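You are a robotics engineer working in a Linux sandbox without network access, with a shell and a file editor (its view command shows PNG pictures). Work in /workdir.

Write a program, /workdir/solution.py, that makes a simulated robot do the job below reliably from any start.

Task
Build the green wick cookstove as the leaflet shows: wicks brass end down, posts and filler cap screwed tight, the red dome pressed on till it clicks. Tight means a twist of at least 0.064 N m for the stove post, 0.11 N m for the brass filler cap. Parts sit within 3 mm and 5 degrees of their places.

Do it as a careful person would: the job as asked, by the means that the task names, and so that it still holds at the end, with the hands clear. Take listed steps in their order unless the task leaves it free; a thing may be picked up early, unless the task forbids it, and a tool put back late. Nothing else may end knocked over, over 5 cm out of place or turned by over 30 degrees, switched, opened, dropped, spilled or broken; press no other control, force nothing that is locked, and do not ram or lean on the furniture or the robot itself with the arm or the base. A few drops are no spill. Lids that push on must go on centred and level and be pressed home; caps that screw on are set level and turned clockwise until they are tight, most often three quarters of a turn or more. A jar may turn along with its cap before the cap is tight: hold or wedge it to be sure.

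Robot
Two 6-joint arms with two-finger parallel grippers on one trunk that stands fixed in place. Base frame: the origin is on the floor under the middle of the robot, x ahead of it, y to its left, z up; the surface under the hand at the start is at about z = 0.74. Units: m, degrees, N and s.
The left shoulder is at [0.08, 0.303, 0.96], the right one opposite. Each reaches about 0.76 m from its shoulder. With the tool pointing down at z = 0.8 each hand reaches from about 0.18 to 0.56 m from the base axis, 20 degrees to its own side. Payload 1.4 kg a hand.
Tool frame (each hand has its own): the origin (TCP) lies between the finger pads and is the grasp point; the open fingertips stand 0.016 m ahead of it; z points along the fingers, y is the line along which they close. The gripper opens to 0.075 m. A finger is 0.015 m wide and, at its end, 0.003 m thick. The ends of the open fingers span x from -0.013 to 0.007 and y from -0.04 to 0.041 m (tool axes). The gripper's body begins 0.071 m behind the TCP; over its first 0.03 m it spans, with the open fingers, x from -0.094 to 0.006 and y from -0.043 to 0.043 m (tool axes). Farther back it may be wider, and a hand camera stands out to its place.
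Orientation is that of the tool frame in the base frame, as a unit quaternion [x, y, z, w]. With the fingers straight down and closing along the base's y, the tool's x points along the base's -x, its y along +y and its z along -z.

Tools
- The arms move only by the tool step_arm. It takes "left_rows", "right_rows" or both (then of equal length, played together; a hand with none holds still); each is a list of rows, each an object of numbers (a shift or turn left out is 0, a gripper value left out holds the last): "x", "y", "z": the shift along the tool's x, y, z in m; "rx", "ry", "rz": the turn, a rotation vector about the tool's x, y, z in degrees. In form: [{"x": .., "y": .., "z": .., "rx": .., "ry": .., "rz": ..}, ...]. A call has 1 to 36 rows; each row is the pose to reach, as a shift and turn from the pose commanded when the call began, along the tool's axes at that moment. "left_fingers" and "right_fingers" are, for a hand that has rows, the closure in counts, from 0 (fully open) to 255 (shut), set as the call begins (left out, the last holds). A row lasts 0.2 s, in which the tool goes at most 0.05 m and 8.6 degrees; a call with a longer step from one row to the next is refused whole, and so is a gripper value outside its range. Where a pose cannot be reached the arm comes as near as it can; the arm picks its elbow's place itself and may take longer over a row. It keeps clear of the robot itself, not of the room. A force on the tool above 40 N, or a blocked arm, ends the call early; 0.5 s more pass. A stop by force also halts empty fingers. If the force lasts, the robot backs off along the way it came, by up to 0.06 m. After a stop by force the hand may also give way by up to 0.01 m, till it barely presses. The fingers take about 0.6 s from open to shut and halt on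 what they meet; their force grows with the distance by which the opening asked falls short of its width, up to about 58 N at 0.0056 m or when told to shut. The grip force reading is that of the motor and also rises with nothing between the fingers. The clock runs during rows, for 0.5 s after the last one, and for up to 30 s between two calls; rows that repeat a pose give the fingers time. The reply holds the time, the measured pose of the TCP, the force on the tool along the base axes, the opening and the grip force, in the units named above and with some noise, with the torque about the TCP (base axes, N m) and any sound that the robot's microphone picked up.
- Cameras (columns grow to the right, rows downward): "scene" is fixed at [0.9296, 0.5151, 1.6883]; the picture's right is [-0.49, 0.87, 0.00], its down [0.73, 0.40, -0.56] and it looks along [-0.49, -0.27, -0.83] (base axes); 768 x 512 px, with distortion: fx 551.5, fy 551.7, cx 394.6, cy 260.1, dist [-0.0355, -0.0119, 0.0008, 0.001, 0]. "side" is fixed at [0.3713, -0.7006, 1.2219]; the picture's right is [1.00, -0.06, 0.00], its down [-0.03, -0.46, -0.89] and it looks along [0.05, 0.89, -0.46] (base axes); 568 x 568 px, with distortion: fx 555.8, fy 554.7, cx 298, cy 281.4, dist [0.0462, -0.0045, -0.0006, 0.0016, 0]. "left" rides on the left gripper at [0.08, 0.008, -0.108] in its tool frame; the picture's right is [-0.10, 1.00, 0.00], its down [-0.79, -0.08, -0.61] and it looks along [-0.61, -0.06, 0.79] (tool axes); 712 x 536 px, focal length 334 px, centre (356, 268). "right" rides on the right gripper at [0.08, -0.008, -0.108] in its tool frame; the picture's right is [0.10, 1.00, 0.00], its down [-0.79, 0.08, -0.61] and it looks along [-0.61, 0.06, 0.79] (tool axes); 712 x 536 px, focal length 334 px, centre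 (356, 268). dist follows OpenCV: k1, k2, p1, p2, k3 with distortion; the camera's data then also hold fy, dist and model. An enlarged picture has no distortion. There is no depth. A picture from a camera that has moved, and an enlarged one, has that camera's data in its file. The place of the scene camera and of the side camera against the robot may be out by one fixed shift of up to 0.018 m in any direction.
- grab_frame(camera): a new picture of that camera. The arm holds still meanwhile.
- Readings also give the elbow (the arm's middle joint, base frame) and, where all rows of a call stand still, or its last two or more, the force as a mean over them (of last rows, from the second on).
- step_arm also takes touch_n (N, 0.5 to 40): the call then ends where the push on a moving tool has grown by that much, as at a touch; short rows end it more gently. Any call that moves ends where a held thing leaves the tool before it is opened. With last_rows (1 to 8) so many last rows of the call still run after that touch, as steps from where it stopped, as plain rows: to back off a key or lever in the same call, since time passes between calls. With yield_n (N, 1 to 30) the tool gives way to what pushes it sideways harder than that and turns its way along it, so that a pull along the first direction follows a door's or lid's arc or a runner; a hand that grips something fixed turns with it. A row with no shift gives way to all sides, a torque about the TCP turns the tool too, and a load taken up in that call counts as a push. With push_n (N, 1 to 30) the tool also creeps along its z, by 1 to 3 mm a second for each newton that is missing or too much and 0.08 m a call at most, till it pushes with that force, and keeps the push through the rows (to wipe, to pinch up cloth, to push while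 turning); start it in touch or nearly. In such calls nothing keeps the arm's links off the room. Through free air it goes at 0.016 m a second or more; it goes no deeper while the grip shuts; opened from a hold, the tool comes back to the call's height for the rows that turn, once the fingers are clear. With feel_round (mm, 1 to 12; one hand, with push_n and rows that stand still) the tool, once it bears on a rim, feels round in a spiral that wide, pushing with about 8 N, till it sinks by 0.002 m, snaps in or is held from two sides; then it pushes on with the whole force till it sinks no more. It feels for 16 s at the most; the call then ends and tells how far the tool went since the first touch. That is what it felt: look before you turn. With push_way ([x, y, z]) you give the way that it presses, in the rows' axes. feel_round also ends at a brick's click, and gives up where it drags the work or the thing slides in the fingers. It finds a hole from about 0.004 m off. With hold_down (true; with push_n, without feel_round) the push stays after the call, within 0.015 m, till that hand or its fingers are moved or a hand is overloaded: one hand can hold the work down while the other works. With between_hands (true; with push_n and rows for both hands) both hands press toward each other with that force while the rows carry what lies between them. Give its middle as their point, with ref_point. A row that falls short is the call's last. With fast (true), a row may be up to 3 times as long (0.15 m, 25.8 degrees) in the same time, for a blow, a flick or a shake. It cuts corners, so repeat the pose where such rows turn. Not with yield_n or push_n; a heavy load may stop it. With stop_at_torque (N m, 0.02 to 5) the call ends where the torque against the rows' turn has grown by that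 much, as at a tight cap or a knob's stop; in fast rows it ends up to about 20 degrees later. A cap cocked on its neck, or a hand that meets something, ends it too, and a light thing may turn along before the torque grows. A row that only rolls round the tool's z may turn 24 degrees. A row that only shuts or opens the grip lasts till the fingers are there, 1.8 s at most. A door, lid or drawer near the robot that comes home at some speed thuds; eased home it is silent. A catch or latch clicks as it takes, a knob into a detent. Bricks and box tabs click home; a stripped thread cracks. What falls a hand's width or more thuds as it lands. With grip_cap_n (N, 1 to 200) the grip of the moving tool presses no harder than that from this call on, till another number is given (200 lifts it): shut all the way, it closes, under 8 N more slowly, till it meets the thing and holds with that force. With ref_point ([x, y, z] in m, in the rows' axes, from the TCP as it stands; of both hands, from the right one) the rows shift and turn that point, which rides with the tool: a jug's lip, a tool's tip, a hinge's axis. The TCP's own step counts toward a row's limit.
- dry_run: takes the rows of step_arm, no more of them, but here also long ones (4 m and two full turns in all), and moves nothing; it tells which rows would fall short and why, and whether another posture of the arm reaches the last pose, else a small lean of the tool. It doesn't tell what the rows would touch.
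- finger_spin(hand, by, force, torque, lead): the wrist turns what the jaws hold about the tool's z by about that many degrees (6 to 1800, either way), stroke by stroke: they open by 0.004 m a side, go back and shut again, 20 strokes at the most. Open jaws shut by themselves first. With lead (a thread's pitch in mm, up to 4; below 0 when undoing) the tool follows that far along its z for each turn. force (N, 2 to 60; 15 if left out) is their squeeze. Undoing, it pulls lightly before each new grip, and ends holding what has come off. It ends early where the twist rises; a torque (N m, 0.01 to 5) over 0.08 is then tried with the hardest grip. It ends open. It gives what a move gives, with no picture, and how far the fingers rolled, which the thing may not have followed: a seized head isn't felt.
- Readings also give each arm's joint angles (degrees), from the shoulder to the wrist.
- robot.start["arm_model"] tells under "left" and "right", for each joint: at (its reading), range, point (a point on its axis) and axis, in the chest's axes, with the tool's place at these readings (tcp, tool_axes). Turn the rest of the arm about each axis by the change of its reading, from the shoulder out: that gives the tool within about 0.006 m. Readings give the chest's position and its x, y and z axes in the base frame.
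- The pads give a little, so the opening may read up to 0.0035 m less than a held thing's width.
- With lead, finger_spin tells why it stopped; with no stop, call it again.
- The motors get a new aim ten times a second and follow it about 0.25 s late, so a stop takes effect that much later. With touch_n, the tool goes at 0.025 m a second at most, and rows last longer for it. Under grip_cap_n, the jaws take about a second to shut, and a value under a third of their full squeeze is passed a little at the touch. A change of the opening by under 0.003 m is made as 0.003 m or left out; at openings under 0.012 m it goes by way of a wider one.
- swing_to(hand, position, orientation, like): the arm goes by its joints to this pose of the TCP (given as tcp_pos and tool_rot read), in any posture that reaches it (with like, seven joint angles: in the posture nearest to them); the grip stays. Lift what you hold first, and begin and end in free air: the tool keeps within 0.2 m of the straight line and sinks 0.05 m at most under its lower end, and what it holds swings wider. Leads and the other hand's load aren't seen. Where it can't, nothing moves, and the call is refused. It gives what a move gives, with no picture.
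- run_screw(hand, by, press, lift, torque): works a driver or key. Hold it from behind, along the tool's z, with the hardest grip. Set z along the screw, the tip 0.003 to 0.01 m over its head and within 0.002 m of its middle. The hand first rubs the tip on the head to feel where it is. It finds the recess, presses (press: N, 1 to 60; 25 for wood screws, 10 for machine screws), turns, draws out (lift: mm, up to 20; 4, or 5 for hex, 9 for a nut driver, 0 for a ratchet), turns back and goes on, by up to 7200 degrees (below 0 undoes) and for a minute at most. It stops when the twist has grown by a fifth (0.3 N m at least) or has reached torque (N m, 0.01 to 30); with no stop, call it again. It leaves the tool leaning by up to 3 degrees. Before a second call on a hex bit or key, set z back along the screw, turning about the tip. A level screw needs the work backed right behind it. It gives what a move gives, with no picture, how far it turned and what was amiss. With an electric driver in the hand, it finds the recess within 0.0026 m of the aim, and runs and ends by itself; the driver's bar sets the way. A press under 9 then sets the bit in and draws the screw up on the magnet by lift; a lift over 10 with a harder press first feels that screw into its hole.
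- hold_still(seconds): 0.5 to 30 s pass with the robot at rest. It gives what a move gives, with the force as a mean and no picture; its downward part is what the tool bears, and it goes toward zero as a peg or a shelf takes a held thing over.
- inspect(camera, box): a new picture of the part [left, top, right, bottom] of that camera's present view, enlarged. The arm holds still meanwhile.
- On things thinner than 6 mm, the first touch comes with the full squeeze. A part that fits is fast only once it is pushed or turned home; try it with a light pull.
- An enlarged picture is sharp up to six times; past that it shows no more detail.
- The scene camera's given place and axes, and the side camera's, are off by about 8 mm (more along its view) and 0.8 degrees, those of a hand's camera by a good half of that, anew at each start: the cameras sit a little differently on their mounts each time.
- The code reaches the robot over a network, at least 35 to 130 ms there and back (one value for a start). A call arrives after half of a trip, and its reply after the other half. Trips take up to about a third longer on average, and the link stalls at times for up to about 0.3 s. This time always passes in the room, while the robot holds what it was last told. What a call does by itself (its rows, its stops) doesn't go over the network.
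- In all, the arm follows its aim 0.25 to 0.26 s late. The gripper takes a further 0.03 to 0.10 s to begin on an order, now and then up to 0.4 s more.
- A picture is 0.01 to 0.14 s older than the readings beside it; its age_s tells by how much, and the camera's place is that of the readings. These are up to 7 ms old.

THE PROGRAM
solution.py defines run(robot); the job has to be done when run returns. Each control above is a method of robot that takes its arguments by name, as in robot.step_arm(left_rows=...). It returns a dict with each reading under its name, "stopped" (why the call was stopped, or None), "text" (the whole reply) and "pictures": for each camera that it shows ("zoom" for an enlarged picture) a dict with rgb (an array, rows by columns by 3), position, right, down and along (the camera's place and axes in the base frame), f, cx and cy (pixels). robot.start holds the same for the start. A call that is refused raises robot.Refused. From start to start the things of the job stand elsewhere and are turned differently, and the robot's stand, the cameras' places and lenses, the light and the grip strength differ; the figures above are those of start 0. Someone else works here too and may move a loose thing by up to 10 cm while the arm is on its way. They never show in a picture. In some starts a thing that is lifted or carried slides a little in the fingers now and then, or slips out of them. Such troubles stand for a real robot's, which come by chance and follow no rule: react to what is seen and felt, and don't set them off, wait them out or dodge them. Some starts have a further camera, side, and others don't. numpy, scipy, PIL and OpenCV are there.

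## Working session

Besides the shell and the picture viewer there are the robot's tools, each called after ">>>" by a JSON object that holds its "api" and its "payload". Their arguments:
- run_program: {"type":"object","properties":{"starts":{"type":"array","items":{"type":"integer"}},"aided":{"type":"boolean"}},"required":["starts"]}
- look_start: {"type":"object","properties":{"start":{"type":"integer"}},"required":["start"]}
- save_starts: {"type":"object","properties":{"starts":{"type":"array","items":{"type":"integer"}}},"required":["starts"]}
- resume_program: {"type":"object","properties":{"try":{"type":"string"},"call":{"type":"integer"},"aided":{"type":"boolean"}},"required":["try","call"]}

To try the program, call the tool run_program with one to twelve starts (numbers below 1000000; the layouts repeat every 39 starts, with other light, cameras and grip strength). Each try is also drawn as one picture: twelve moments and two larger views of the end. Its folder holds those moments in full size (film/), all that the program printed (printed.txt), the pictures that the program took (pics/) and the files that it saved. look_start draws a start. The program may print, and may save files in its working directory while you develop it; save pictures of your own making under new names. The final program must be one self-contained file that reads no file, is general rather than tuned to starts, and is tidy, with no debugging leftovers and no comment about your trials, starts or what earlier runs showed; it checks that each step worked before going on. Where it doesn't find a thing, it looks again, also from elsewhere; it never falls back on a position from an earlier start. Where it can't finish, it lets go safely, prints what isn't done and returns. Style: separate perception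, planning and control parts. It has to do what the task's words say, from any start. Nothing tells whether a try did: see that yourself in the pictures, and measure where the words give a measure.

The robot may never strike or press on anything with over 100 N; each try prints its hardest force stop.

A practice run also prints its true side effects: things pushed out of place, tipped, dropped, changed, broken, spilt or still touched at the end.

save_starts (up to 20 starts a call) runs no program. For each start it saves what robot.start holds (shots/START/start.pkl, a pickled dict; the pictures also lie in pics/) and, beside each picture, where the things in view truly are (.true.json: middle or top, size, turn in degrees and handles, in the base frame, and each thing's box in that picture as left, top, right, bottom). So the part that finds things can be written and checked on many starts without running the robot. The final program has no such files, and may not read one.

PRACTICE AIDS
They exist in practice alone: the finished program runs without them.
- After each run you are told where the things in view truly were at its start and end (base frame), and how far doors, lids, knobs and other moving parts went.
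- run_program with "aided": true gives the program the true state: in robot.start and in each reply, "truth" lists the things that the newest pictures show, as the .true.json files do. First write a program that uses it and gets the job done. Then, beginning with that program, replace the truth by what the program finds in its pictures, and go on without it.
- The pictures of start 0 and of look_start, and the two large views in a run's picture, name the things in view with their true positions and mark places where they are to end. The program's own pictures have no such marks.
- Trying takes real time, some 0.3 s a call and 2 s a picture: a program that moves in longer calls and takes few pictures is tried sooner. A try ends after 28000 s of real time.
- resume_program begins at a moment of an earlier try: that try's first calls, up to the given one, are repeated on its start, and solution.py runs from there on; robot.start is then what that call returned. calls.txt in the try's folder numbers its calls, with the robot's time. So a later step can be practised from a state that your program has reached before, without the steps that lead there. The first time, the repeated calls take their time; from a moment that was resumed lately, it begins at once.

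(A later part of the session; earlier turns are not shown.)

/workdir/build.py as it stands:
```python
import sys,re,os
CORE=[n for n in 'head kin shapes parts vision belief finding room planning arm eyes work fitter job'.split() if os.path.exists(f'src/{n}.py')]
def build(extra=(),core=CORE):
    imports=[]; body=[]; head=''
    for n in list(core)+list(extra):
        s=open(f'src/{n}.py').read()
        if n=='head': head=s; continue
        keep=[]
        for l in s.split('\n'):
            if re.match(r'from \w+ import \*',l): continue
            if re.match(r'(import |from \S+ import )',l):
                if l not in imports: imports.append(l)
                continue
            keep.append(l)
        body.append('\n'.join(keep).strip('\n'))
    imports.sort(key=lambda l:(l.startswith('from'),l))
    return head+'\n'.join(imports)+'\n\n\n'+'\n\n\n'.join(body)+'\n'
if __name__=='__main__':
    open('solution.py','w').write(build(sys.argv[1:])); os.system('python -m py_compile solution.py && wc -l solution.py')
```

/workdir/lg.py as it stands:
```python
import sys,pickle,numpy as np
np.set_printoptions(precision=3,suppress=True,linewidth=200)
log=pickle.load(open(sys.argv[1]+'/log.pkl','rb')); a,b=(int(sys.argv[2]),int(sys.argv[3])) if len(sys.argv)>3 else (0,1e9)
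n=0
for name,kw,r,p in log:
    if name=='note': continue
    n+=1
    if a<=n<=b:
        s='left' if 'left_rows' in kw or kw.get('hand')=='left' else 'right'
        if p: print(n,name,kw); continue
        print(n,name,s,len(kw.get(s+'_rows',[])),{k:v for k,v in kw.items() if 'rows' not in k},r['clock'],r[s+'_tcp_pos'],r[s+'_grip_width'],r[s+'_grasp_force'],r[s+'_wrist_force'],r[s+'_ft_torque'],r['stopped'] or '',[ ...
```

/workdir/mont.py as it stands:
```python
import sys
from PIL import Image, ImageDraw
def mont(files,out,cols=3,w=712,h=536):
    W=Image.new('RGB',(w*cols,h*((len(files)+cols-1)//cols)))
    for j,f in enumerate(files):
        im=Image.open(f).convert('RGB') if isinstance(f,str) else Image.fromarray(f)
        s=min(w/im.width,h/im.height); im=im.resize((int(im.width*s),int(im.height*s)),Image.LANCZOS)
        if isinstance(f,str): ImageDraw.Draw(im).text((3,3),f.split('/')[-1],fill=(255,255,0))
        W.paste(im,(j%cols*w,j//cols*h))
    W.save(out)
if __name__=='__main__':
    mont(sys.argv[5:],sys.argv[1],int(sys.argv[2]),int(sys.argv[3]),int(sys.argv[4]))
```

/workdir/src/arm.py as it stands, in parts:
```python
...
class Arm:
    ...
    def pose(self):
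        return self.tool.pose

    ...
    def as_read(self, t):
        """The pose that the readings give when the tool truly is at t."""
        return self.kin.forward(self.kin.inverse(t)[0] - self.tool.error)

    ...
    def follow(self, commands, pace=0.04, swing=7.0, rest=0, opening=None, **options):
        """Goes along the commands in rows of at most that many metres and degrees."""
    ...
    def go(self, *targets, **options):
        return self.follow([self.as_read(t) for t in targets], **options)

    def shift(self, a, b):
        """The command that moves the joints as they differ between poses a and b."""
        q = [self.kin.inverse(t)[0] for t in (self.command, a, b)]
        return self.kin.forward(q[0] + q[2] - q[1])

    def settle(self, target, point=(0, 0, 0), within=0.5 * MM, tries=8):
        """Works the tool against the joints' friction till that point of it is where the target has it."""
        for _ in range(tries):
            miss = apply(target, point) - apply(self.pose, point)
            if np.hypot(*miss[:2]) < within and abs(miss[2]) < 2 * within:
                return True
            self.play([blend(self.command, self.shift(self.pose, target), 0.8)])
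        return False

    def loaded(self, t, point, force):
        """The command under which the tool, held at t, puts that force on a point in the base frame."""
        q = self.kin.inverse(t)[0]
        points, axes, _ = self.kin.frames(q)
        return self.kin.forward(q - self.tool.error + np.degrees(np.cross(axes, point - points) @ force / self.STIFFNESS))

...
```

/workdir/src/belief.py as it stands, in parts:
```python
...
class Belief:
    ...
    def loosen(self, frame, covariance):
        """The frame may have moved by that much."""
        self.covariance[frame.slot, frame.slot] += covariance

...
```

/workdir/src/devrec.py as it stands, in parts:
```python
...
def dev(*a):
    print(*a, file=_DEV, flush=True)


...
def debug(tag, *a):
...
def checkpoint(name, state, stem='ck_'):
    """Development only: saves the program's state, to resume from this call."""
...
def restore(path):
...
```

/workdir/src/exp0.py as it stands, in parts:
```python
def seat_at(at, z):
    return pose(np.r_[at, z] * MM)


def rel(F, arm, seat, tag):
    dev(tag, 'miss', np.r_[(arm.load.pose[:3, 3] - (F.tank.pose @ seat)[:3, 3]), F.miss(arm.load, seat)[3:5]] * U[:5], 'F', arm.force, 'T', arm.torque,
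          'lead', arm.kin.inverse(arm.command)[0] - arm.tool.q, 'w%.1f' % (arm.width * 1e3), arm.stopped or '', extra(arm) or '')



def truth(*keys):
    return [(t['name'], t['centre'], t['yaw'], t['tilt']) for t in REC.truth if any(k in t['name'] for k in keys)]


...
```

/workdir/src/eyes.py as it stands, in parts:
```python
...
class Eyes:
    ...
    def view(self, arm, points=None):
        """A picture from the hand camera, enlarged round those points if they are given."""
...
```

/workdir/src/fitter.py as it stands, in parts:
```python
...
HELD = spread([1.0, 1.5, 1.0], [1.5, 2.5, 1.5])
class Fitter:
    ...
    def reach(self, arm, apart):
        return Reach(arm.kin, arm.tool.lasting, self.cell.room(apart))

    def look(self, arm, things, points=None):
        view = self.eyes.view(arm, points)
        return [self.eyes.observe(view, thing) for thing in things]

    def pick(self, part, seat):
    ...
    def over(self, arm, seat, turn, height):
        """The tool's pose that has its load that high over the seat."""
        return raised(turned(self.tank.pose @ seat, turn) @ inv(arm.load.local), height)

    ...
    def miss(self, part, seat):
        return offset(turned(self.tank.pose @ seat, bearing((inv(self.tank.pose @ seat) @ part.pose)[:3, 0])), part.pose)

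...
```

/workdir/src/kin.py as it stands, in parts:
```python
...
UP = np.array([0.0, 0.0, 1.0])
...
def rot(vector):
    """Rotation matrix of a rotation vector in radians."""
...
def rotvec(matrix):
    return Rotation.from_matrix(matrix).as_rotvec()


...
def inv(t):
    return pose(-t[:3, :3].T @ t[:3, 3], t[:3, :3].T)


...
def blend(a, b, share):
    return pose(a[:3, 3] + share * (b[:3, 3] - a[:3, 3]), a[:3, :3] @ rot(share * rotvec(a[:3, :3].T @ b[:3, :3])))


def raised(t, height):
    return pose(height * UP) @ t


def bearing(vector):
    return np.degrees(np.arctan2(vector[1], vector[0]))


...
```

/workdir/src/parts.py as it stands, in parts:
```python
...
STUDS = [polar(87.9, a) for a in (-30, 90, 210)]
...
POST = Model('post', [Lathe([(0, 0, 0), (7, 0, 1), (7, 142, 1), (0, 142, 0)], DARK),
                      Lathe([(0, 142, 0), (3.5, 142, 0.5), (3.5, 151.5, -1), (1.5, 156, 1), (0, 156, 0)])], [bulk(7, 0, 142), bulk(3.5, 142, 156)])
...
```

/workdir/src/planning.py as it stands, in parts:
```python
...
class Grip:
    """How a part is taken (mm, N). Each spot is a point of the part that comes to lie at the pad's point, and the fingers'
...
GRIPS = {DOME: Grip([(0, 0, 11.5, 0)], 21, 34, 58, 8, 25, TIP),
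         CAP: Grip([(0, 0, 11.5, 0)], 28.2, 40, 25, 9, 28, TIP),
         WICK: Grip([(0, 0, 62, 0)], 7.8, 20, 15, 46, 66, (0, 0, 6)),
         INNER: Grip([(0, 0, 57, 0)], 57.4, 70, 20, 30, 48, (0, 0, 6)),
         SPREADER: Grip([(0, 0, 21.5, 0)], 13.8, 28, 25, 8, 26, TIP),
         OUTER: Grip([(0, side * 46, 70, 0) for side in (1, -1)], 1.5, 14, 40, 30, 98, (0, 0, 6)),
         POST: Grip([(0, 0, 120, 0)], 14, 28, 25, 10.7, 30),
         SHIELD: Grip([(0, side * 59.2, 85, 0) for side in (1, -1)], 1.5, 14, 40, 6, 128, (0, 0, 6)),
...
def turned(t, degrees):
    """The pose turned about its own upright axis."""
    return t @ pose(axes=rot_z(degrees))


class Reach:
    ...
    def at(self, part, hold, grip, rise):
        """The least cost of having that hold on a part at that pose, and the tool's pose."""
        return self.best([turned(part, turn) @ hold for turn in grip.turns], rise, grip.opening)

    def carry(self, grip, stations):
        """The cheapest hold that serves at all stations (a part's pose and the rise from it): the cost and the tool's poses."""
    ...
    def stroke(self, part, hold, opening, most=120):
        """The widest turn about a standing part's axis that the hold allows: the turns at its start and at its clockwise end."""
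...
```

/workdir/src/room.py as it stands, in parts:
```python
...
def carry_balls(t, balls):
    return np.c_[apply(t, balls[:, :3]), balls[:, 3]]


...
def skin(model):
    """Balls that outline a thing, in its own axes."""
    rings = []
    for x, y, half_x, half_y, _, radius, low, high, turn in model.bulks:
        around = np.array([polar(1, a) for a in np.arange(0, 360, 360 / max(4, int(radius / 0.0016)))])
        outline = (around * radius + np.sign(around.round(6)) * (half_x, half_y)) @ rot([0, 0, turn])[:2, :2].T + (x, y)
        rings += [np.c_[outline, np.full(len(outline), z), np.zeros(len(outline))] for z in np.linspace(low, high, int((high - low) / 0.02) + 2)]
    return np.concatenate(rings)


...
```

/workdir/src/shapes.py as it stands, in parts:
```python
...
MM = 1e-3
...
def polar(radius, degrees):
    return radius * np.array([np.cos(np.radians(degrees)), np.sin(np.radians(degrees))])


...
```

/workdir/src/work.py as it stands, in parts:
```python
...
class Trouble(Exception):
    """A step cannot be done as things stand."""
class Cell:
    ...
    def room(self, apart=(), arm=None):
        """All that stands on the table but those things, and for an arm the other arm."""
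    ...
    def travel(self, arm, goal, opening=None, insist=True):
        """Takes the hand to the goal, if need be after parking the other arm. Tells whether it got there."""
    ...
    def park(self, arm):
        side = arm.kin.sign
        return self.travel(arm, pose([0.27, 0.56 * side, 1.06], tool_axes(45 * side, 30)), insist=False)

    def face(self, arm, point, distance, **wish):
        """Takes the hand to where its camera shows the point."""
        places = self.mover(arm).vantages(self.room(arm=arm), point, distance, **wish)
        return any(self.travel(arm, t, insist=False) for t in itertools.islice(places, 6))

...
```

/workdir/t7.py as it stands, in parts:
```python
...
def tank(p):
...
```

View /workdir/v/m.png

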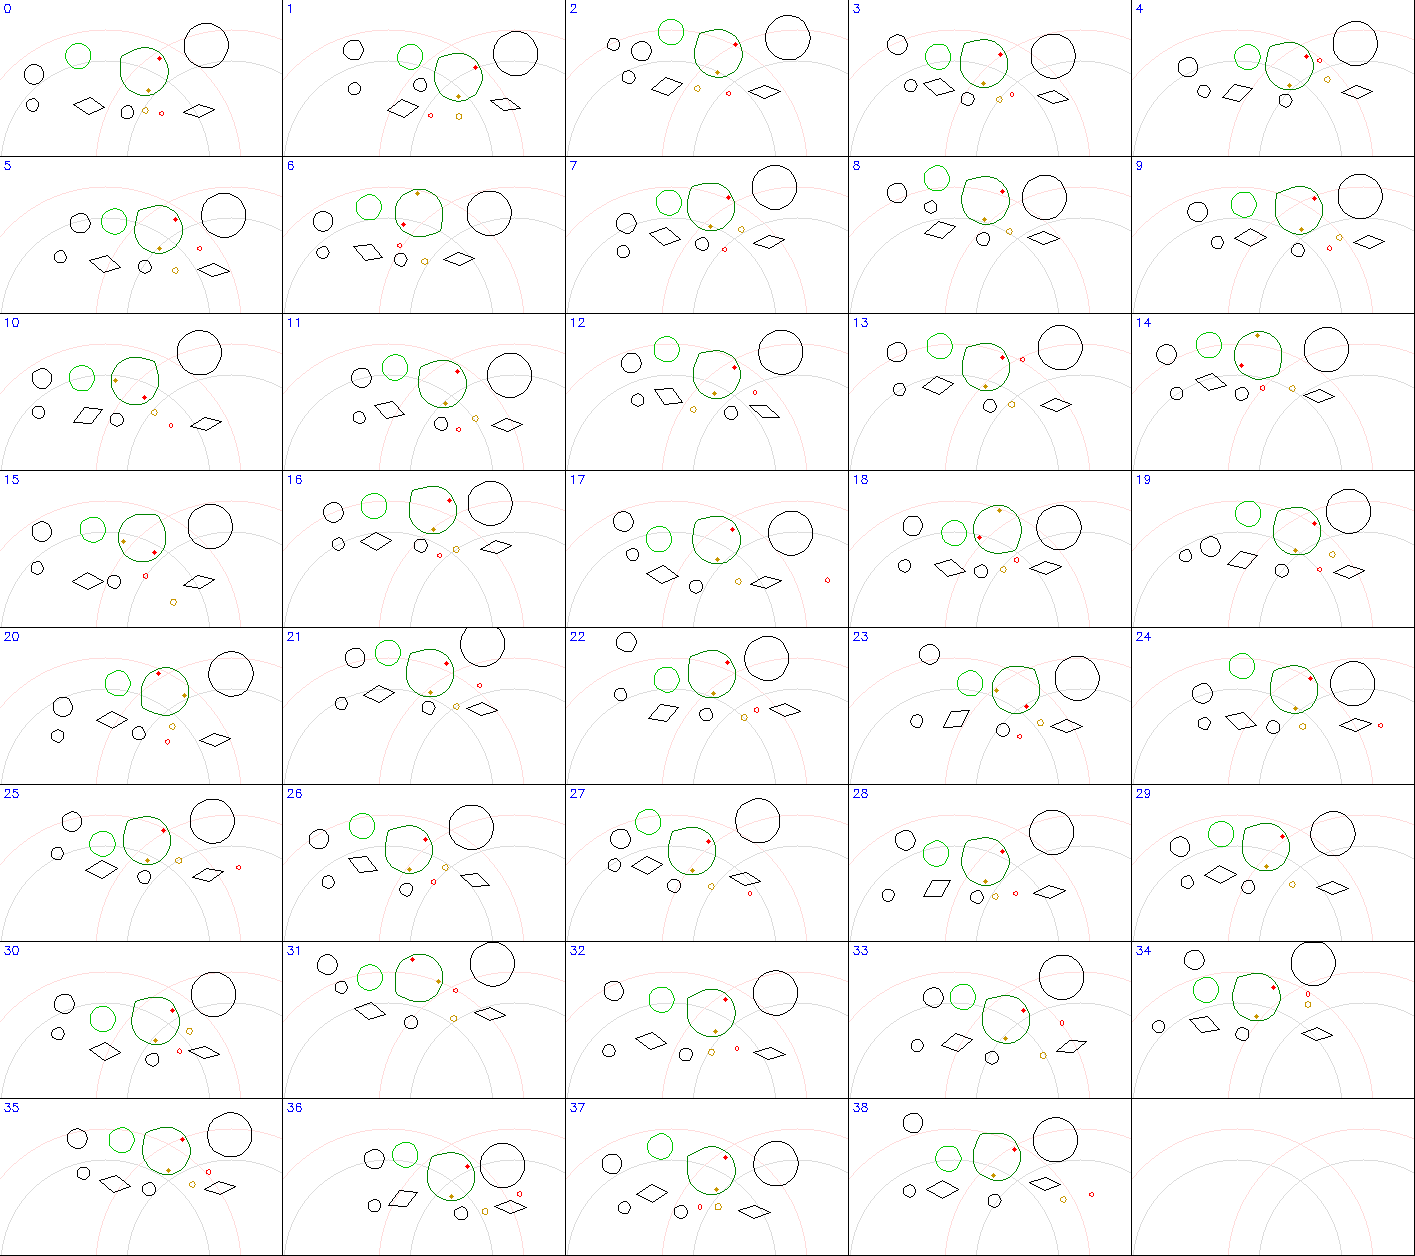

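```bash
cd /workdir
grep -E "turned" runs/014_start0/dev.txt | cut -c1-250; grep -E "turn " runs/013_start0/dev.txt | tail -3 | cut -c1-200; python lg.py runs/014_start0 | tail -12 | cut -c1-250
```

```text
[192 1] turned 119 total 119 w27.2 F [0.1 0.3 0.4] T [-0.11  0.03  0.01] [ 0.01  1.06 -2.65 -0.02 -0.19  0.09]  
[196 1] turned 119 total 239 w27.2 F [-1.9  0.5  2. ] T [-0.01 -0.08  0.01] [-0.45  1.64 -1.49  0.48  0.1  -0.1 ]  
[201 1] turned 120 total 359 w27.2 F [-1.2  0.9 -0.3] T [-0.09 -0.02  0.02] [ 0.01  1.03 -1.58  0.16 -0.21  0.15]  
[205 1] turned 88 total 447 w27.2 F [-0.8  0.6  0.6] T [ 0.07 -0.04 -0.1 ] [ 0.1   1.36 -0.93  0.2   0.01 -0.19] stopped in row 19 (left hand): the torque grew by the amount asked; the commanded pose is now the measured one ['stopped in row 19 (left 
[211 1] turned 7 total 454 w26.8 F [-0.8  2.  -0.6] T [ 0.02 -0.06 -0.16] [-0.46  1.01 -1.67 -0.16 -0.11 -0.  ] stopped in row 3 (left hand): the torque grew by the amount asked; the commanded pose is now the measured one ['stopped in row 3 (left han
turn 270 miss [-1.77  0.59  0.12  0.    0.12] F [-2.1 -2.9  2.4] T [ 0.08 -0.08  0.02] lead [-0.14  0.62 -0.44  0.61 -0.13 -0.25] w27.2  
turn 285 miss [-2.07  0.7  -0.33 -0.4   0.28] F [-3.6 -3.9  3.4] T [ 0.12 -0.07  0.07] lead [-0.08  0.13  0.44 -0.07 -0.4  -0.49] w27.2  
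turn 300 miss [-2.4   1.06  0.24 -0.48  0.43] F [1.4 1.6 5.3] T [-0.01  0.09  0.06] lead [-0.04  0.35  0.13  0.12 -0.61 -0.62] w27.2  
19 step_arm left 18 {} 268.1 [0.4209, 0.0933, 0.821] 0.036 0.1 [-1.8, 0.8, 0.3] [0.02, 0.03, 0.0]  
20 step_arm left 5 {'grip_cap_n': 25, 'left_fingers': 255} 270.1 [0.4207, 0.0939, 0.8208] 0.0272 22.2 [1.7, -1.0, 0.5] [0.03, 0.1, -0.01]  
21 step_arm left 24 {'stop_at_torque': 0.15} 274.8 [0.416, 0.0978, 0.8172] 0.0272 23.1 [-0.8, 0.6, 0.6] [0.07, -0.04, -0.1] stopped in row 19 (left hand): the torque grew by the amount asked; the commanded pose is now the measured one ['stopped in ro
22 step_arm left 3 {'left_fingers': 133} 276.1 [0.4158, 0.0974, 0.8172] 0.036 0.1 [-1.3, 0.6, 0.4] [-0.01, 0.03, -0.01]  
23 step_arm left 13 {} 279.3 [0.4205, 0.0927, 0.8214] 0.036 0.1 [-1.4, 1.1, 0.1] [-0.03, 0.03, -0.04]  
24 step_arm left 1 {} 280.1 [0.4208, 0.0925, 0.821] 0.036 0.1 [-0.3, -0.1, 1.3] [0.0, -0.03, 0.0]  
25 step_arm left 1 {} 280.9 [0.4211, 0.0938, 0.8204] 0.036 0.1 [-1.2, 0.9, 0.9] [0.0, 0.0, 0.01]  
26 step_arm left 5 {'grip_cap_n': 25, 'left_fingers': 255} 283.0 [0.4214, 0.0947, 0.8192] 0.0272 22.3 [-2.6, 1.2, -0.8] [-0.02, -0.04, 0.0]  
27 step_arm left 25 {'stop_at_torque': 0.15} 284.3 [0.4203, 0.0941, 0.8187] 0.0268 22.7 [-0.8, 2.0, -0.6] [0.02, -0.06, -0.16] stopped in row 3 (left hand): the torque grew by the amount asked; the commanded pose is now the measured one ['stopped in 
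28 step_arm left 3 {'left_fingers': 133} 285.5 [0.4205, 0.0942, 0.8188] 0.036 0.1 [0.2, -0.6, -0.3] [0.02, 0.01, 0.02]  
29 step_arm left 5 {} 287.1 [0.4206, 0.0934, 0.8598] 0.036 0.0 [-0.4, 0.5, -1.0] [-0.02, -0.02, -0.04]  
30 grab_frame {'camera': 'left'}
```

```bash
cd /workdir; python - <<'E'
def sub(f,a,b):
    s=open(f).read(); assert a in s,(f,a); open(f,'w').write(s.replace(a,b))
sub('src/room.py',"""        around = np.array([polar(1, a) for a in np.arange(0, 360, 360 / max(4, int(radius / 0.0016)))])
        outline = (around * radius + np.sign(around.round(6)) * (half_x, half_y)) @ rot([0, 0, turn])[:2, :2].T + (x, y)
""","""        count = 4 * int(radius / 0.0064 + 1)
        around = np.array([polar(1, a) for a in (np.arange(count) + 0.5) * 360 / count])
        outline = (around * radius + np.sign(around) * (half_x, half_y)) @ rot([0, 0, turn])[:2, :2].T + (x, y)
""")
sub('src/planning.py',"POST: Grip([(0, 0, 120, 0)], 14, 28, 25, 10.7, 30),","POST: Grip([(0, 0, height, 0) for height in (100, 125)], 14, 28, 40, 10.7, 30),")
sub('src/arm.py',"""    def settle(""","""    def creep(self, aim, target, pace=0.004, **options):
        \"\"\"Goes on from the last aim to the target and makes up most of what it fell short by.\"\"\"
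        return self.follow([self.shift(blend(aim, self.pose, 0.65), target)], pace, **options)

    def settle(""")
E
cat > src/exp14.py <<'E'
def outline(thing):
    return carry_balls(thing.pose, skin(thing.model))[:, :3]


def sink(F, arm, seat, turn, aim, heights):
    for h in heights:
        target = F.over(arm, seat, turn, h * MM)
        arm.creep(aim, target); aim = target
        rel(F, arm, seat, 'h%.1f' % h)
        if F.miss(arm.load, seat)[2] > (h + 2.5) * MM: break
    return aim


def sight(F, arm, seat, marks, wide, loose):
    part, partner = arm.load, F.cell.partner(arm)
    about = carry(inv(part.local)); F.belief.loosen(part, about @ loose @ about.T)
    mouth = (F.tank.pose @ seat)[:3, 3] + GRIPS[part.model].depth * UP
    for eye in (arm, partner):
        F.look(eye, [part, F.tank, *marks], np.r_[outline(part), outline(F.tank) if wide else mouth + 0.04 * np.r_[np.eye(3), -np.eye(3)]])


def bring(F, part, seat, marks=()):
    arm = F.pick(part, seat)
    grip = GRIPS[part.model]; d = grip.depth / MM; partner = F.cell.partner(arm)
    place = F.tank.pose @ seat
    cost, t = F.reach(arm, [part]).at(place, inv(part.local), grip, grip.rise)
    turn = bearing((inv(place) @ t @ part.local)[:3, 0])
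    if not F.cell.travel(arm, F.over(arm, seat, turn, grip.rise)): raise Trouble('no way')
    F.cell.face(partner, place[:3, 3] + (grip.depth + 0.02) * UP, 0.32, lean=35)
    sight(F, arm, seat, marks, True, HELD)
    checkpoint('over', (F, arm, seat, turn))
    aim = arm.pose
    for h in [x for x in (grip.rise / MM - 6, 85, 60, 35) if x > d + 15] + [d + 12, d + 7]:
        target = F.over(arm, seat, turn, h * MM); arm.creep(aim, target); aim = target; rel(F, arm, seat, 'h%.1f' % h)
    sight(F, arm, seat, marks, False, HELD / 9)
    aim = sink(F, arm, seat, turn, F.over(arm, seat, turn, (d + 7) * MM), [d + 4.5, d + 2.5, d + 1, d - 2, d - 5, d - 8, -3])
    sight(F, arm, seat, marks, False, HELD / 9)
    rel(F, arm, seat, 'seen'); dev(truth(part.model.name))
    checkpoint('on', (F, arm, seat, turn))
    return arm, turn


def test(robot):
    F = restore('/workdir/runs/018_start0/ck_617.pkl'); cell = F.cell
    R = cell.arms[1]
    posts = sorted(cell.named[POST], key=lambda w: np.linalg.norm(w.pose[:2, 3] - R.kin.base[:2]))
    seats = sorted([seat_at(at, 56.3) for at in STUDS], key=lambda s: np.linalg.norm((F.tank.pose @ s)[:2, 3] - R.kin.base[:2]))
    bring(F, posts[0], seats[0])
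E
python build.py devrec exp0 exp14
```

```text
1630 solution.py
```

>>> {"api": "resume_program", "payload": {"try": "018_start0", "call": 617, "aided": true}}

```text
start 0: the program ran to its end; ended at 736 s after 30 calls; force stops 0; side effects: ks post3 is still touched; picture: runs/020_start0/film.png
truly, at the start (base frame, m): green stove tank middle [0.509, 0.112, 0.792], turned -79.0 degrees; stove wick middle [0.33, 0.43, 0.783], turned -95.0 degrees; stove wick middle [0.327, 0.395, 0.783], turned -95.0 degrees; stove wick middle [0.324, 0.359, 0.783], turned -95.0 degrees; stove wick middle [0.32, 0.323, 0.783], turned -95.0 degrees; stove wick middle [0.37, 0.427, 0.783], turned -95.0 degrees; stove wick middle [0.367, 0.391, 0.783], turned -95.0 degrees; stove wick middle [0.364, 0.355, 0.783], turned -95.0 degrees; stove wick middle [0.36, 0.319, 0.783], turned -95.0 degrees; inner burner sleeve middle [0.35, 0.645, 0.772], turned -65.0 degrees; outer burner sleeve middle [0.496, 0.637, 0.78], turned 54.0 degrees; green heat shield middle [0.583, 0.427, 0.787], turned -147.0 degrees; flame spreader middle [0.315, 0.193, 0.754], turned -15.0 degrees; black pot ring middle [0.633, -0.182, 0.752], turned -89.0 degrees; stove post middle [0.316, -0.103, 0.826], turned -85.0 degrees; stove post middle [0.32, -0.147, 0.826], turned -85.0 degrees
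truly, at the end (base frame, m): green stove tank middle [0.509, 0.113, 0.792], turned -79.0 degrees; inner burner sleeve middle [0.509, 0.113, 0.867], turned -134.0 degrees; outer burner sleeve middle [0.508, 0.113, 0.875], turned -8.0 degrees; green heat shield middle [0.583, 0.427, 0.787], turned -147.0 degrees; flame spreader middle [0.508, 0.113, 0.906], turned -14.0 degrees; black pot ring middle [0.633, -0.182, 0.752], turned -89.0 degrees; stove post middle [0.316, -0.103, 0.826], turned -85.0 degrees; stove post middle [0.32, -0.147, 0.826], turned -85.0 degrees; stove post middle [0.482, 0.029, 0.885], turned -69.0 degrees; brass filler cap middle [0.418, 0.095, 0.803], turned 152.0 degrees; red gauge dome middle [0.571, 0.043, 0.806], turned 166.0 degrees; post block middle [0.32, -0.147, 0.76], turned -85.0 degrees; wick block middle [0.345, 0.375, 0.758], turned -95.0 degrees
```

```bash
cd /workdir; cut -c1-200 runs/020_start0/dev.txt; ls runs/020_start0/pics | tail -4
```

```text
[617 1] plan post right 0.52 [(24, 25), (24, 41)]
[619 1] obs post block f921 score 0.76 n207 [ 3.92  0.67 -6.43 -0.37  0.11  0.41]
[619 1] obs post f921 score 0.84 n164 [-1.38 -0.46 -3.32 -0.17 -0.26 -0.02]
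[621 1] obs post f764 score 0.82 n158 [ 0.49 -0.32  1.01 -0.24 -0.02  0.05]
[625 1] at grip w28.0 F [-0.2  0.   0.7] T [0.02 0.   0.04] [ 0.29  0.33 -1.2   0.08  0.01  0.03]  
[626 1] gripped w12.8 F [-0.9  0.   0.2] T [ 0.03  0.02 -0.01] [ 0.18 -0.09  0.27 -0.03 -0.24 -0.17]  
[628 1] obs post f507 score 0.91 n100 [-2.68  2.67  1.62  0.63  1.61 -0.01]
[628 1] held [-2.46  3.16  1.15  0.77  1.26  0.17]
[632 1] obs post f334 score 0.74 n67 [ 0.05  0.16 -0.75  1.59  0.62 -0.  ]
[632 2] obs tank f334 score 0.87 n198 [-2.21 -1.11  0.81 -0.15  0.42 -0.17]
[633 2] obs post f539 score 0.81 n53 [ 0.56 -0.17 -0.85 -1.37 -0.88 -0.04]
[633 2] obs tank f539 score 0.80 n294 [-0.75 -0.02 -1.95 -0.07 -0.08  0.17]
CHECKPOINT over 633
h85.0 miss [-5.92 -4.61 82.37 -0.47  0.1 ] F [-1.2 -0.7 -1.4] T [ 0.   -0.04 -0.02] lead [ 0.3   3.79 -7.99  4.36  0.49 -0.46] w12.8  
h60.0 miss [-2.04 -0.6  60.13  0.25 -0.16] F [ 0.1  0.4 -0.2] T [-0.01 -0.01  0.02] lead [ 0.37  0.31 -0.89  0.41  0.22 -0.32] w12.8  
h35.0 miss [-2.33 -1.11 31.27  0.89  0.12] F [2.  1.5 0.2] T [-0.02  0.01  0.01] lead [ 0.37 -0.95  0.76 -0.79  0.18 -0.28] w12.8  
h22.7 miss [-1.24  0.69 21.38  0.22 -0.08] F [1.7 2.2 0.3] T [-0.01  0.    0.  ] lead [ 0.29 -0.75  0.35 -0.47  0.09 -0.26] w12.8  
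h17.7 miss [ 0.27  0.16 17.64 -0.07 -0.16] F [ 3.   1.6 -0.9] T [-0.02  0.01  0.01] lead [ 0.4  -0.55  0.03 -0.17 -0.01 -0.29] w12.8  
[639 2] obs post f423 score 0.56 n86 [ 0.77 -0.07  0.   -0.02 -0.24 -0.01]
[639 2] obs tank f423 score 0.82 n264 [-0.47  0.51  1.24  0.13  0.11 -0.29]
[640 2] obs post f743 score 0.80 n75 [-0.69  0.75  0.32  0.29  0.16 -0.03]
[640 2] obs tank f743 score 0.76 n200 [ 0.15 -0.11  0.24  0.   -0.08  0.05]
h15.2 miss [-0.91 -0.15 15.08  0.3  -0.21] F [2.7 1.8 0.4] T [ 0.03 -0.02 -0.02] lead [ 0.44 -0.78  0.52 -0.66 -0.19 -0.29] w12.8  
h13.2 miss [ 0.25  0.21 13.05  0.    0.09] F [ 1.7  1.1 -0.2] T [ 0.01 -0.03 -0.01] lead [ 0.36 -0.89  0.68 -0.66  0.02 -0.26] w12.8  
h11.7 miss [ 0.23 -0.36 11.76  0.    0.08] F [ 2.9  1.8 -0.3] T [0.01 0.   0.02] lead [ 0.39 -0.88  0.69 -0.7   0.07 -0.29] w12.8  
h8.7 miss [-0.41  0.48 10.06 -0.12  0.14] F [3.5 2.4 1.6] T [-0.01  0.03  0.04] lead [ 0.23 -0.71  0.67 -0.76  0.25 -0.25] w12.8  
h5.7 miss [ 1.67  0.36  8.92 -0.39 -0.03] F [1.2 1.2 3.6] T [-0.05  0.1   0.02] lead [ 0.32 -0.57  0.96 -0.84  0.28 -0.22] w12.8  
[646 2] obs post f431 score 0.60 n89 [-0.39  1.68 -0.05  1.04  0.26  0.  ]
[646 3] obs tank f431 score 0.85 n259 [ 0.44 -0.69 -1.31 -0.13 -0.05 -0.09]
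[647 3] obs post f767 score 0.83 n77 [-0.91  0.86  0.21  0.23  0.13 -0.08]
[647 3] obs tank f767 score 0.76 n196 [ 0.35 -0.31  0.15 -0.02 -0.05 -0.11]
seen miss [ 0.77 -1.2  10.26  0.57  0.27] F [1.2 1.2 3.6] T [-0.05  0.1   0.02] lead [ 0.4  -0.42  0.67 -0.64  0.26 -0.32] w12.8  
[('stove post', [0.316, -0.103, 0.826], -85.0, 0), ('stove post', [0.32, -0.147, 0.826], -85.0, 0), ('stove post', [0.482, 0.029, 0.885], -69.0, 1), ('post block', [0.32, -0.147, 0.76], -85.0, 0)]
CHECKPOINT on 647
711_zoom.json
711_zoom.png
712_zoom.json
712_zoom.png
```

```bash
cd /workdir; cat > src/exp15.py <<'E'
def test(robot):
    F, arm, seat, turn = restore('/workdir/runs/020_start0/ck_647.pkl'); cell = F.cell; part = arm.load
    mouth = (F.tank.pose @ seat)[:3, 3] + 0.01 * UP
    cube = mouth + 0.012 * np.r_[np.eye(3), -np.eye(3)]
    for eye in cell.arms: F.eyes.view(eye, cube)
    cell.park(cell.partner(arm))
    place = raised(F.tank.pose @ seat, 0.0105); hold = inv(part.local)
    a, b = F.reach(arm, [part]).stroke(place, hold, 0.028)
    dev('stroke', turn, a, b)
    at = lambda t: turned(place, t) @ hold
    now = turn
    for k in range(4):
        q = arm.pose
        arm.follow([arm.loaded(at(x), mouth, -3 * UP) for x in np.linspace(now, b, 12)], swing=4, stop_at_torque=0.1)
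        d = -np.degrees(rotvec(arm.pose[:3, :3] @ q[:3, :3].T)[2]); now -= d
        rel(F, arm, seat, 'turned %.0f' % d)
        F.look(arm, [part, F.tank]); dev(truth('stove post')[-1:])
        rel(F, arm, seat, 'seen')
        break
    checkpoint('turned', (F, arm, seat, now))
    cell.face(cell.partner(arm), mouth + 0.02 * UP, 0.32, lean=35)
    for eye in cell.arms: F.eyes.view(eye, cube)
E
python build.py devrec exp0 exp15
```

```text
1604 solution.py
```

>>> {"api": "resume_program", "payload": {"try": "020_start0", "call": 647, "aided": true}}

```text
start 0: the program ran to its end; ended at 747 s after 8 calls; force stops 0; side effects: ks post3 is still touched; picture: runs/021_start0/film.png
truly, at the start (base frame, m): green stove tank middle [0.509, 0.112, 0.792], turned -79.0 degrees; stove wick middle [0.33, 0.43, 0.783], turned -95.0 degrees; stove wick middle [0.327, 0.395, 0.783], turned -95.0 degrees; stove wick middle [0.324, 0.359, 0.783], turned -95.0 degrees; stove wick middle [0.32, 0.323, 0.783], turned -95.0 degrees; stove wick middle [0.37, 0.427, 0.783], turned -95.0 degrees; stove wick middle [0.367, 0.391, 0.783], turned -95.0 degrees; stove wick middle [0.364, 0.355, 0.783], turned -95.0 degrees; stove wick middle [0.36, 0.319, 0.783], turned -95.0 degrees; inner burner sleeve middle [0.35, 0.645, 0.772], turned -65.0 degrees; outer burner sleeve middle [0.496, 0.637, 0.78], turned 54.0 degrees; green heat shield middle [0.583, 0.427, 0.787], turned -147.0 degrees; flame spreader middle [0.315, 0.193, 0.754], turned -15.0 degrees; black pot ring middle [0.633, -0.182, 0.752], turned -89.0 degrees; stove post middle [0.316, -0.103, 0.826], turned -85.0 degrees; stove post middle [0.32, -0.147, 0.826], turned -85.0 degrees
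truly, at the end (base frame, m): green stove tank middle [0.509, 0.113, 0.792], turned -79.0 degrees; inner burner sleeve middle [0.509, 0.113, 0.867], turned -134.0 degrees; outer burner sleeve middle [0.508, 0.113, 0.875], turned -8.0 degrees; green heat shield middle [0.583, 0.427, 0.787], turned -147.0 degrees; flame spreader middle [0.508, 0.113, 0.906], turned -14.0 degrees; black pot ring middle [0.633, -0.182, 0.752], turned -89.0 degrees; stove post middle [0.316, -0.103, 0.826], turned -85.0 degrees; stove post middle [0.32, -0.147, 0.826], turned -85.0 degrees; stove post middle [0.482, 0.028, 0.879], turned -122.0 degrees; brass filler cap middle [0.418, 0.095, 0.803], turned 152.0 degrees; red gauge dome middle [0.571, 0.043, 0.806], turned 166.0 degrees; post block middle [0.32, -0.147, 0.76], turned -85.0 degrees; wick block middle [0.345, 0.375, 0.758], turned -95.0 degrees
```

```bash
cd /workdir; cut -c1-260 runs/021_start0/dev.txt; ls runs/021_start0/pics/*.png; python mont.py v/m.png 2 500 376 runs/021_start0/pics/*zoom.png
```

```text
stroke -169.99999999999994 -128.41926831845342 -223.41926831845342
turned 53 miss [-0.62 -2.14  4.52  0.59  0.5 ] F [-1.4 -2.1 -1.7] T [0.03 0.   0.  ] lead [ 0.36 -0.17  0.04  0.35 -0.23 -0.63] w12.8  
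[652 1] obs post f334 score 0.70 n67 [ 0.64 -0.16 -0.21  0.17 -0.33  0.  ]
[652 1] obs tank f334 score 0.85 n173 [ 1.46 -0.61  0.35  0.14 -0.23  0.07]
[('stove post', [0.482, 0.028, 0.879], -122.0, 1)]
seen miss [-0.01 -0.79  4.04  0.79  0.21] F [-1.4 -2.1 -1.7] T [0.03 0.   0.  ] lead [ 0.35 -0.   -0.25  0.52 -0.17 -0.63] w12.8  
CHECKPOINT turned 652
runs/021_start0/pics/713_zoom.png
runs/021_start0/pics/714_zoom.png
runs/021_start0/pics/715_zoom.png
runs/021_start0/pics/718_right.png
runs/021_start0/pics/720_zoom.png
runs/021_start0/pics/721_zoom.png
```

View /workdir/v/m.png

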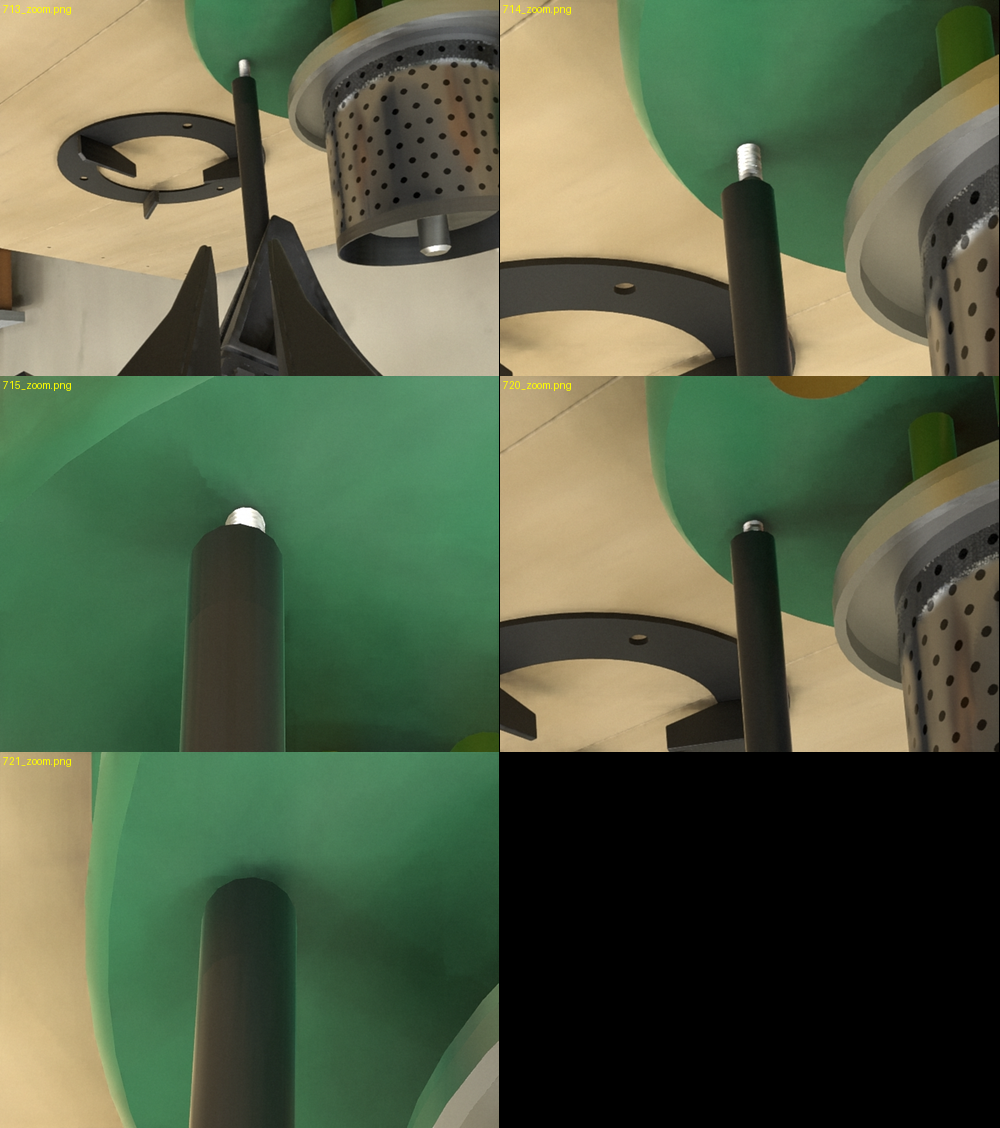

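```bash
cd /workdir
cat > src/exp16.py <<'E'
def test(robot):
    F, arm, seat, now = restore('/workdir/runs/021_start0/ck_652.pkl'); cell = F.cell; part = arm.load
    hold = inv(part.local); place = F.tank.pose @ seat; foot = place[:3, 3]
    aim = arm.pose
    for h in (1, -2, -4):
        target = F.over(arm, seat, now, h * MM); arm.creep(aim, target); aim = target; rel(F, arm, seat, 'h%.1f' % h)
        if F.miss(part, seat)[2] > (h + 2.5) * MM: break
    F.look(arm, [part, F.tank]); rel(F, arm, seat, 'seen'); dev(truth('stove post')[-1:])
    h = F.miss(part, seat)[2]
    a, b = F.reach(arm, [part]).stroke(place, hold, 0.028)
    cell.park(cell.partner(arm))
    at = lambda t: raised(turned(place, t) @ hold, h)
    total = hits = 0
    for k in range(24):
        arm.follow([arm.as_read(arm.pose)], opening=0.028, rest=2)
        arm.go(*[at(x) for x in np.linspace(now, a, 10)])
        arm.settle(at(a), within=0.8 * MM, tries=3)
        arm.grip(0, 20, 5)
        q = arm.pose
        arm.follow([arm.loaded(at(x), foot, -2 * UP) for x in np.linspace(a, b, 12)], swing=5, stop_at_torque=0.09)
        d = -np.degrees(rotvec(arm.pose[:3, :3] @ q[:3, :3].T)[2]); now = a - d; total += d
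        debug('arm', 'turned %.0f total %.0f' % (d, total), arm, at(now))
        hits += bool(arm.stopped)
        if k % 2 == 0 or arm.stopped: F.eyes.view(arm); dev(truth('stove post')[-1:])
        if hits > 1: break
    checkpoint('tight', (F, arm, seat, now))
    for force in (10, 20, 30, 58):
        arm.follow([arm.as_read(arm.pose)], opening=0.028, rest=2)
        arm.go(*[at(x) for x in np.linspace(now, a - 30, 10)]); now = a - 30
        arm.settle(at(now), within=0.8 * MM, tries=3)
        arm.grip(0, force, 6)
        for k in range(3):
            arm.go(at(now - 4), at(now - 8), swing=3); now -= 8
            debug('arm', 'force %d' % force, arm, at(now))
        F.eyes.view(arm); dev(truth('stove post')[-1:], truth('tank'))
E
python build.py devrec exp0 exp16
```

```text
1617 solution.py
```

>>> {"api": "resume_program", "payload": {"try": "021_start0", "call": 655, "aided": true}}

```text
start 0: the program ran to its end; ended at 998 s after 132 calls; force stops 0; side effects: ks post3 is still touched; picture: runs/022_start0/film.png
truly, at the start (base frame, m): green stove tank middle [0.509, 0.112, 0.792], turned -79.0 degrees; stove wick middle [0.33, 0.43, 0.783], turned -95.0 degrees; stove wick middle [0.327, 0.395, 0.783], turned -95.0 degrees; stove wick middle [0.324, 0.359, 0.783], turned -95.0 degrees; stove wick middle [0.32, 0.323, 0.783], turned -95.0 degrees; stove wick middle [0.37, 0.427, 0.783], turned -95.0 degrees; stove wick middle [0.367, 0.391, 0.783], turned -95.0 degrees; stove wick middle [0.364, 0.355, 0.783], turned -95.0 degrees; stove wick middle [0.36, 0.319, 0.783], turned -95.0 degrees; inner burner sleeve middle [0.35, 0.645, 0.772], turned -65.0 degrees; outer burner sleeve middle [0.496, 0.637, 0.78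], turned 54.0 degrees; green heat shield middle [0.583, 0.427, 0.787], turned -147.0 degrees; flame spreader middle [0.315, 0.193, 0.754], turned -15.0 degrees; black pot ring middle [0.633, -0.182, 0.752], turned -89.0 degrees; stove post middle [0.316, -0.103, 0.826], turned -85.0 degrees; stove post middle [0.32, -0.147, 0.826], turned -85.0 degrees
truly, at the end (base frame, m): green stove tank middle [0.51, 0.113, 0.792], turned -78.0 degrees; inner burner sleeve middle [0.509, 0.113, 0.867], turned -134.0 degrees; outer burner sleeve middle [0.508, 0.113, 0.875], turned -8.0 degrees; green heat shield middle [0.583, 0.427, 0.787], turned -147.0 degrees; flame spreader middle [0.509, 0.113, 0.906], turned -14.0 degrees; black pot ring middle [0.633, -0.182, 0.752], turned -89.0 degrees; stove post middle [0.316, -0.103, 0.826], turned -85.0 degrees; stove post middle [0.32, -0.147, 0.826], turned -85.0 degrees; stove post middle [0.482, 0.029, 0.873], turned -122.0 degrees; brass filler cap middle [0.419, 0.094, 0.803], turned 152.0 degrees; red gauge dome middle [0.572, 0.043, 0.806], turned 166.0 degrees; post block middle [0.32, -0.147, 0.76], turned -85.0 degrees; wick block middle [0.345, 0.375, 0.758], turned -95.0 degrees
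```

```bash
cd /workdir; cut -c1-220 runs/022_start0/dev.txt
```

```text
h1.0 miss [ 1.02  0.43  1.35 -0.06 -0.27] F [1.8 1.5 5. ] T [-0.01  0.18 -0.01] lead [ 0.4   0.19 -0.58  0.89 -0.15 -0.47] w12.8  
h-2.0 miss [ 0.83  0.4   0.34 -0.16 -0.24] F [0.4 0.9 3.8] T [-0.01  0.08  0.02] lead [ 0.37  0.25 -0.21  0.59 -0.02 -0.3 ] w12.8  
h-4.0 miss [ 2.18 -0.15 -0.32 -0.55 -0.53] F [ 0.2  1.3 11.2] T [-0.07  0.17 -0.03] lead [ 0.34  1.06 -1.19  1.29  0.38 -0.14] w12.8  
[656 0] obs post f334 score 0.78 n69 [-1.07  0.96  0.38  0.04  0.26 -0.  ]
[656 1] obs tank f334 score 0.85 n170 [ 1.53 -0.1  -1.52 -0.07 -0.07 -0.12]
seen miss [ 2.    0.55  1.23 -0.57 -0.6 ] F [ 0.2  1.3 11.2] T [-0.07  0.17 -0.03] lead [ 0.38  1.24 -1.51  1.46  0.39 -0.24] w12.8  
[('stove post', [0.482, 0.029, 0.876], -123.0, 0)]
[664 1] turned 104 total 104 w13.6 F [-4.4 -2.1  6.3] T [ 0.   -0.03 -0.01] [-0.1  -1.76 -0.05  0.22  0.74  0.16]  
[('stove post', [0.482, 0.029, 0.876], 135.0, 0)]
[671 1] turned 105 total 209 w13.6 F [-3.5 -2.   5.3] T [-0.01  0.03  0.01] [-0.26 -1.99 -0.36  0.33  0.61  0.43]  
[678 1] turned 105 total 314 w13.2 F [-2.7 -1.5  3.6] T [-0.08  0.05  0.05] [-0.33 -1.97 -1.82  0.08  0.65  0.15]  
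[('stove post', [0.482, 0.029, 0.875], -72.0, 0)]
[686 1] turned 105 total 418 w13.2 F [-4.1 -2.1  4.2] T [-0.05  0.03  0.02] [ 0.39 -2.32 -0.66  0.39  0.42  0.03]  
[693 1] turned 105 total 523 w13.6 F [-3.5 -2.5  5.3] T [0.02 0.03 0.01] [ 1.09 -2.52  0.85  0.03  0.33 -0.02]  
[('stove post', [0.482, 0.029, 0.875], 84.0, 0)]
[701 1] turned 105 total 628 w13.6 F [-3.3 -1.9  3.9] T [0.02 0.   0.03] [ 0.85 -2.16 -0.58 -0.15  0.51  0.36]  
[708 1] turned 105 total 733 w13.2 F [-2.5 -3.4  3.4] T [0.01 0.   0.01] [ 1.1  -2.09 -1.63  0.    0.56  0.25]  
[('stove post', [0.482, 0.029, 0.874], -125.0, 0)]
[715 1] turned 105 total 838 w13.6 F [-4.4 -2.5  1.1] T [-0.07  0.03  0.05] [ 0.5  -2.19 -1.99  0.22  0.41  0.13]  
[722 1] turned 105 total 943 w13.6 F [-3.4 -2.1  3.9] T [-0.04  0.05  0.02] [ 0.37 -2.41 -1.42  0.15  0.38  0.33]  
[('stove post', [0.483, 0.029, 0.874], 29.0, 0)]
[729 1] turned 104 total 1047 w13.6 F [-0.3  0.5  7.6] T [-0.01  0.07  0.02] [ 0.74 -2.46 -0.64 -0.09  0.28  0.13]  
[736 1] turned 105 total 1151 w13.6 F [-2.7 -2.9  0.1] T [0.07 0.01 0.1 ] [ 1.11 -1.4  -4.71 -0.1   0.83  0.17]  
[('stove post', [0.483, 0.029, 0.873], -114.0, 0)]
[744 1] turned 72 total 1223 w13.2 F [1.6 1.3 2.8] T [ 0.01  0.04 -0.02] [ 1.48 -1.27 -3.31  0.39  0.31  0.14] stopped in row 16 (right hand): the torque grew by the amount asked; the commanded pose is now the measured o
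[('stove post', [0.483, 0.029, 0.873], -114.0, 0)]
[750 2] turned 104 total 1327 w13.6 F [-2.3 -2.6  0.6] T [ 0.01 -0.03  0.1 ] [-0.17 -0.16 -2.09 -0.28  0.32  0.17]  
[('stove post', [0.483, 0.029, 0.873], -114.0, 0)]
[755 2] turned 55 total 1382 w13.2 F [-0.5 -1.   0.1] T [ 0.02  0.01 -0.05] [ 0.42  0.74 -1.26 -0.05 -0.29  0.1 ] stopped in row 13 (right hand): the torque grew by the amount asked; the commanded pose is now the measure
[('stove post', [0.483, 0.029, 0.873], -115.0, 0)]
CHECKPOINT tight 756
[760 2] force 10 w13.6 F [0.3 1.5 0.5] T [-0.02  0.05  0.03] [-0.76  0.65  0.33  0.13  0.2   1.27]  
[761 2] force 10 w13.6 F [2.4 1.9 3. ] T [-0.03  0.    0.06] [-0.59  0.82  0.53  0.43  0.36  0.88]  
[762 2] force 10 w13.6 F [1.9 0.5 2.5] T [0.01 0.01 0.09] [-0.36  1.11 -0.02  0.14  0.16  1.08]  
[('stove post', [0.483, 0.029, 0.873], -115.0, 0)] [('green stove tank', [0.51, 0.113, 0.792], -78.0, 0)]
[767 2] force 20 w13.6 F [2.5 0.4 3.2] T [-0.04  0.02  0.06] [-0.65  1.16 -0.58  0.31  0.2   1.44]  
[768 2] force 20 w13.2 F [-1.6 -2.2  0.6] T [ 0.02 -0.08  0.  ] [-0.18  0.32 -0.67  0.04  0.06  1.07]  
[769 2] force 20 w13.6 F [-0.1 -0.7  1. ] T [-0.03  0.03  0.1 ] [-0.45  0.82 -0.54  0.02 -0.05  1.3 ]  
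[('stove post', [0.483, 0.029, 0.873], -115.0, 0)] [('green stove tank', [0.51, 0.113, 0.792], -78.0, 0)]
[774 2] force 30 w13.2 F [1.3 1.1 1.5] T [-0.03  0.02  0.13] [-0.87  0.17  0.33  0.24  0.23  1.65]  
[775 2] force 30 w12.8 F [1.1 0.9 2.8] T [-0.1   0.02  0.11] [-0.78  0.24  0.12  0.44  0.21  1.4 ]  
[776 2] force 30 w13.2 F [-0.9 -0.7 -0.8] T [-0.02 -0.04  0.1 ] [-0.67  0.42 -0.01 -0.02  0.17  1.35]  
[('stove post', [0.482, 0.029, 0.873], -122.0, 0)] [('green stove tank', [0.51, 0.113, 0.792], -78.0, 0)]
[781 2] force 58 w12.8 F [2.  0.2 2.2] T [-0.06 -0.06  0.17] [-1.39 -0.24 -1.42 -0.26  0.41  2.06]  
[782 2] force 58 w12.8 F [1.9 1.7 1.5] T [-0.12 -0.02  0.34] [-0.81 -0.67 -1.62 -0.37  0.29  2.32]  
[783 2] force 58 w12.8 F [-2.3 -1.   0.8] T [ 0.02 -0.26  0.16] [-1.29 -0.76 -1.87 -0.34  0.32  2.28]  
[('stove post', [0.482, 0.029, 0.873], -122.0, 0)] [('green stove tank', [0.51, 0.113, 0.792], -78.0, 0)]
```

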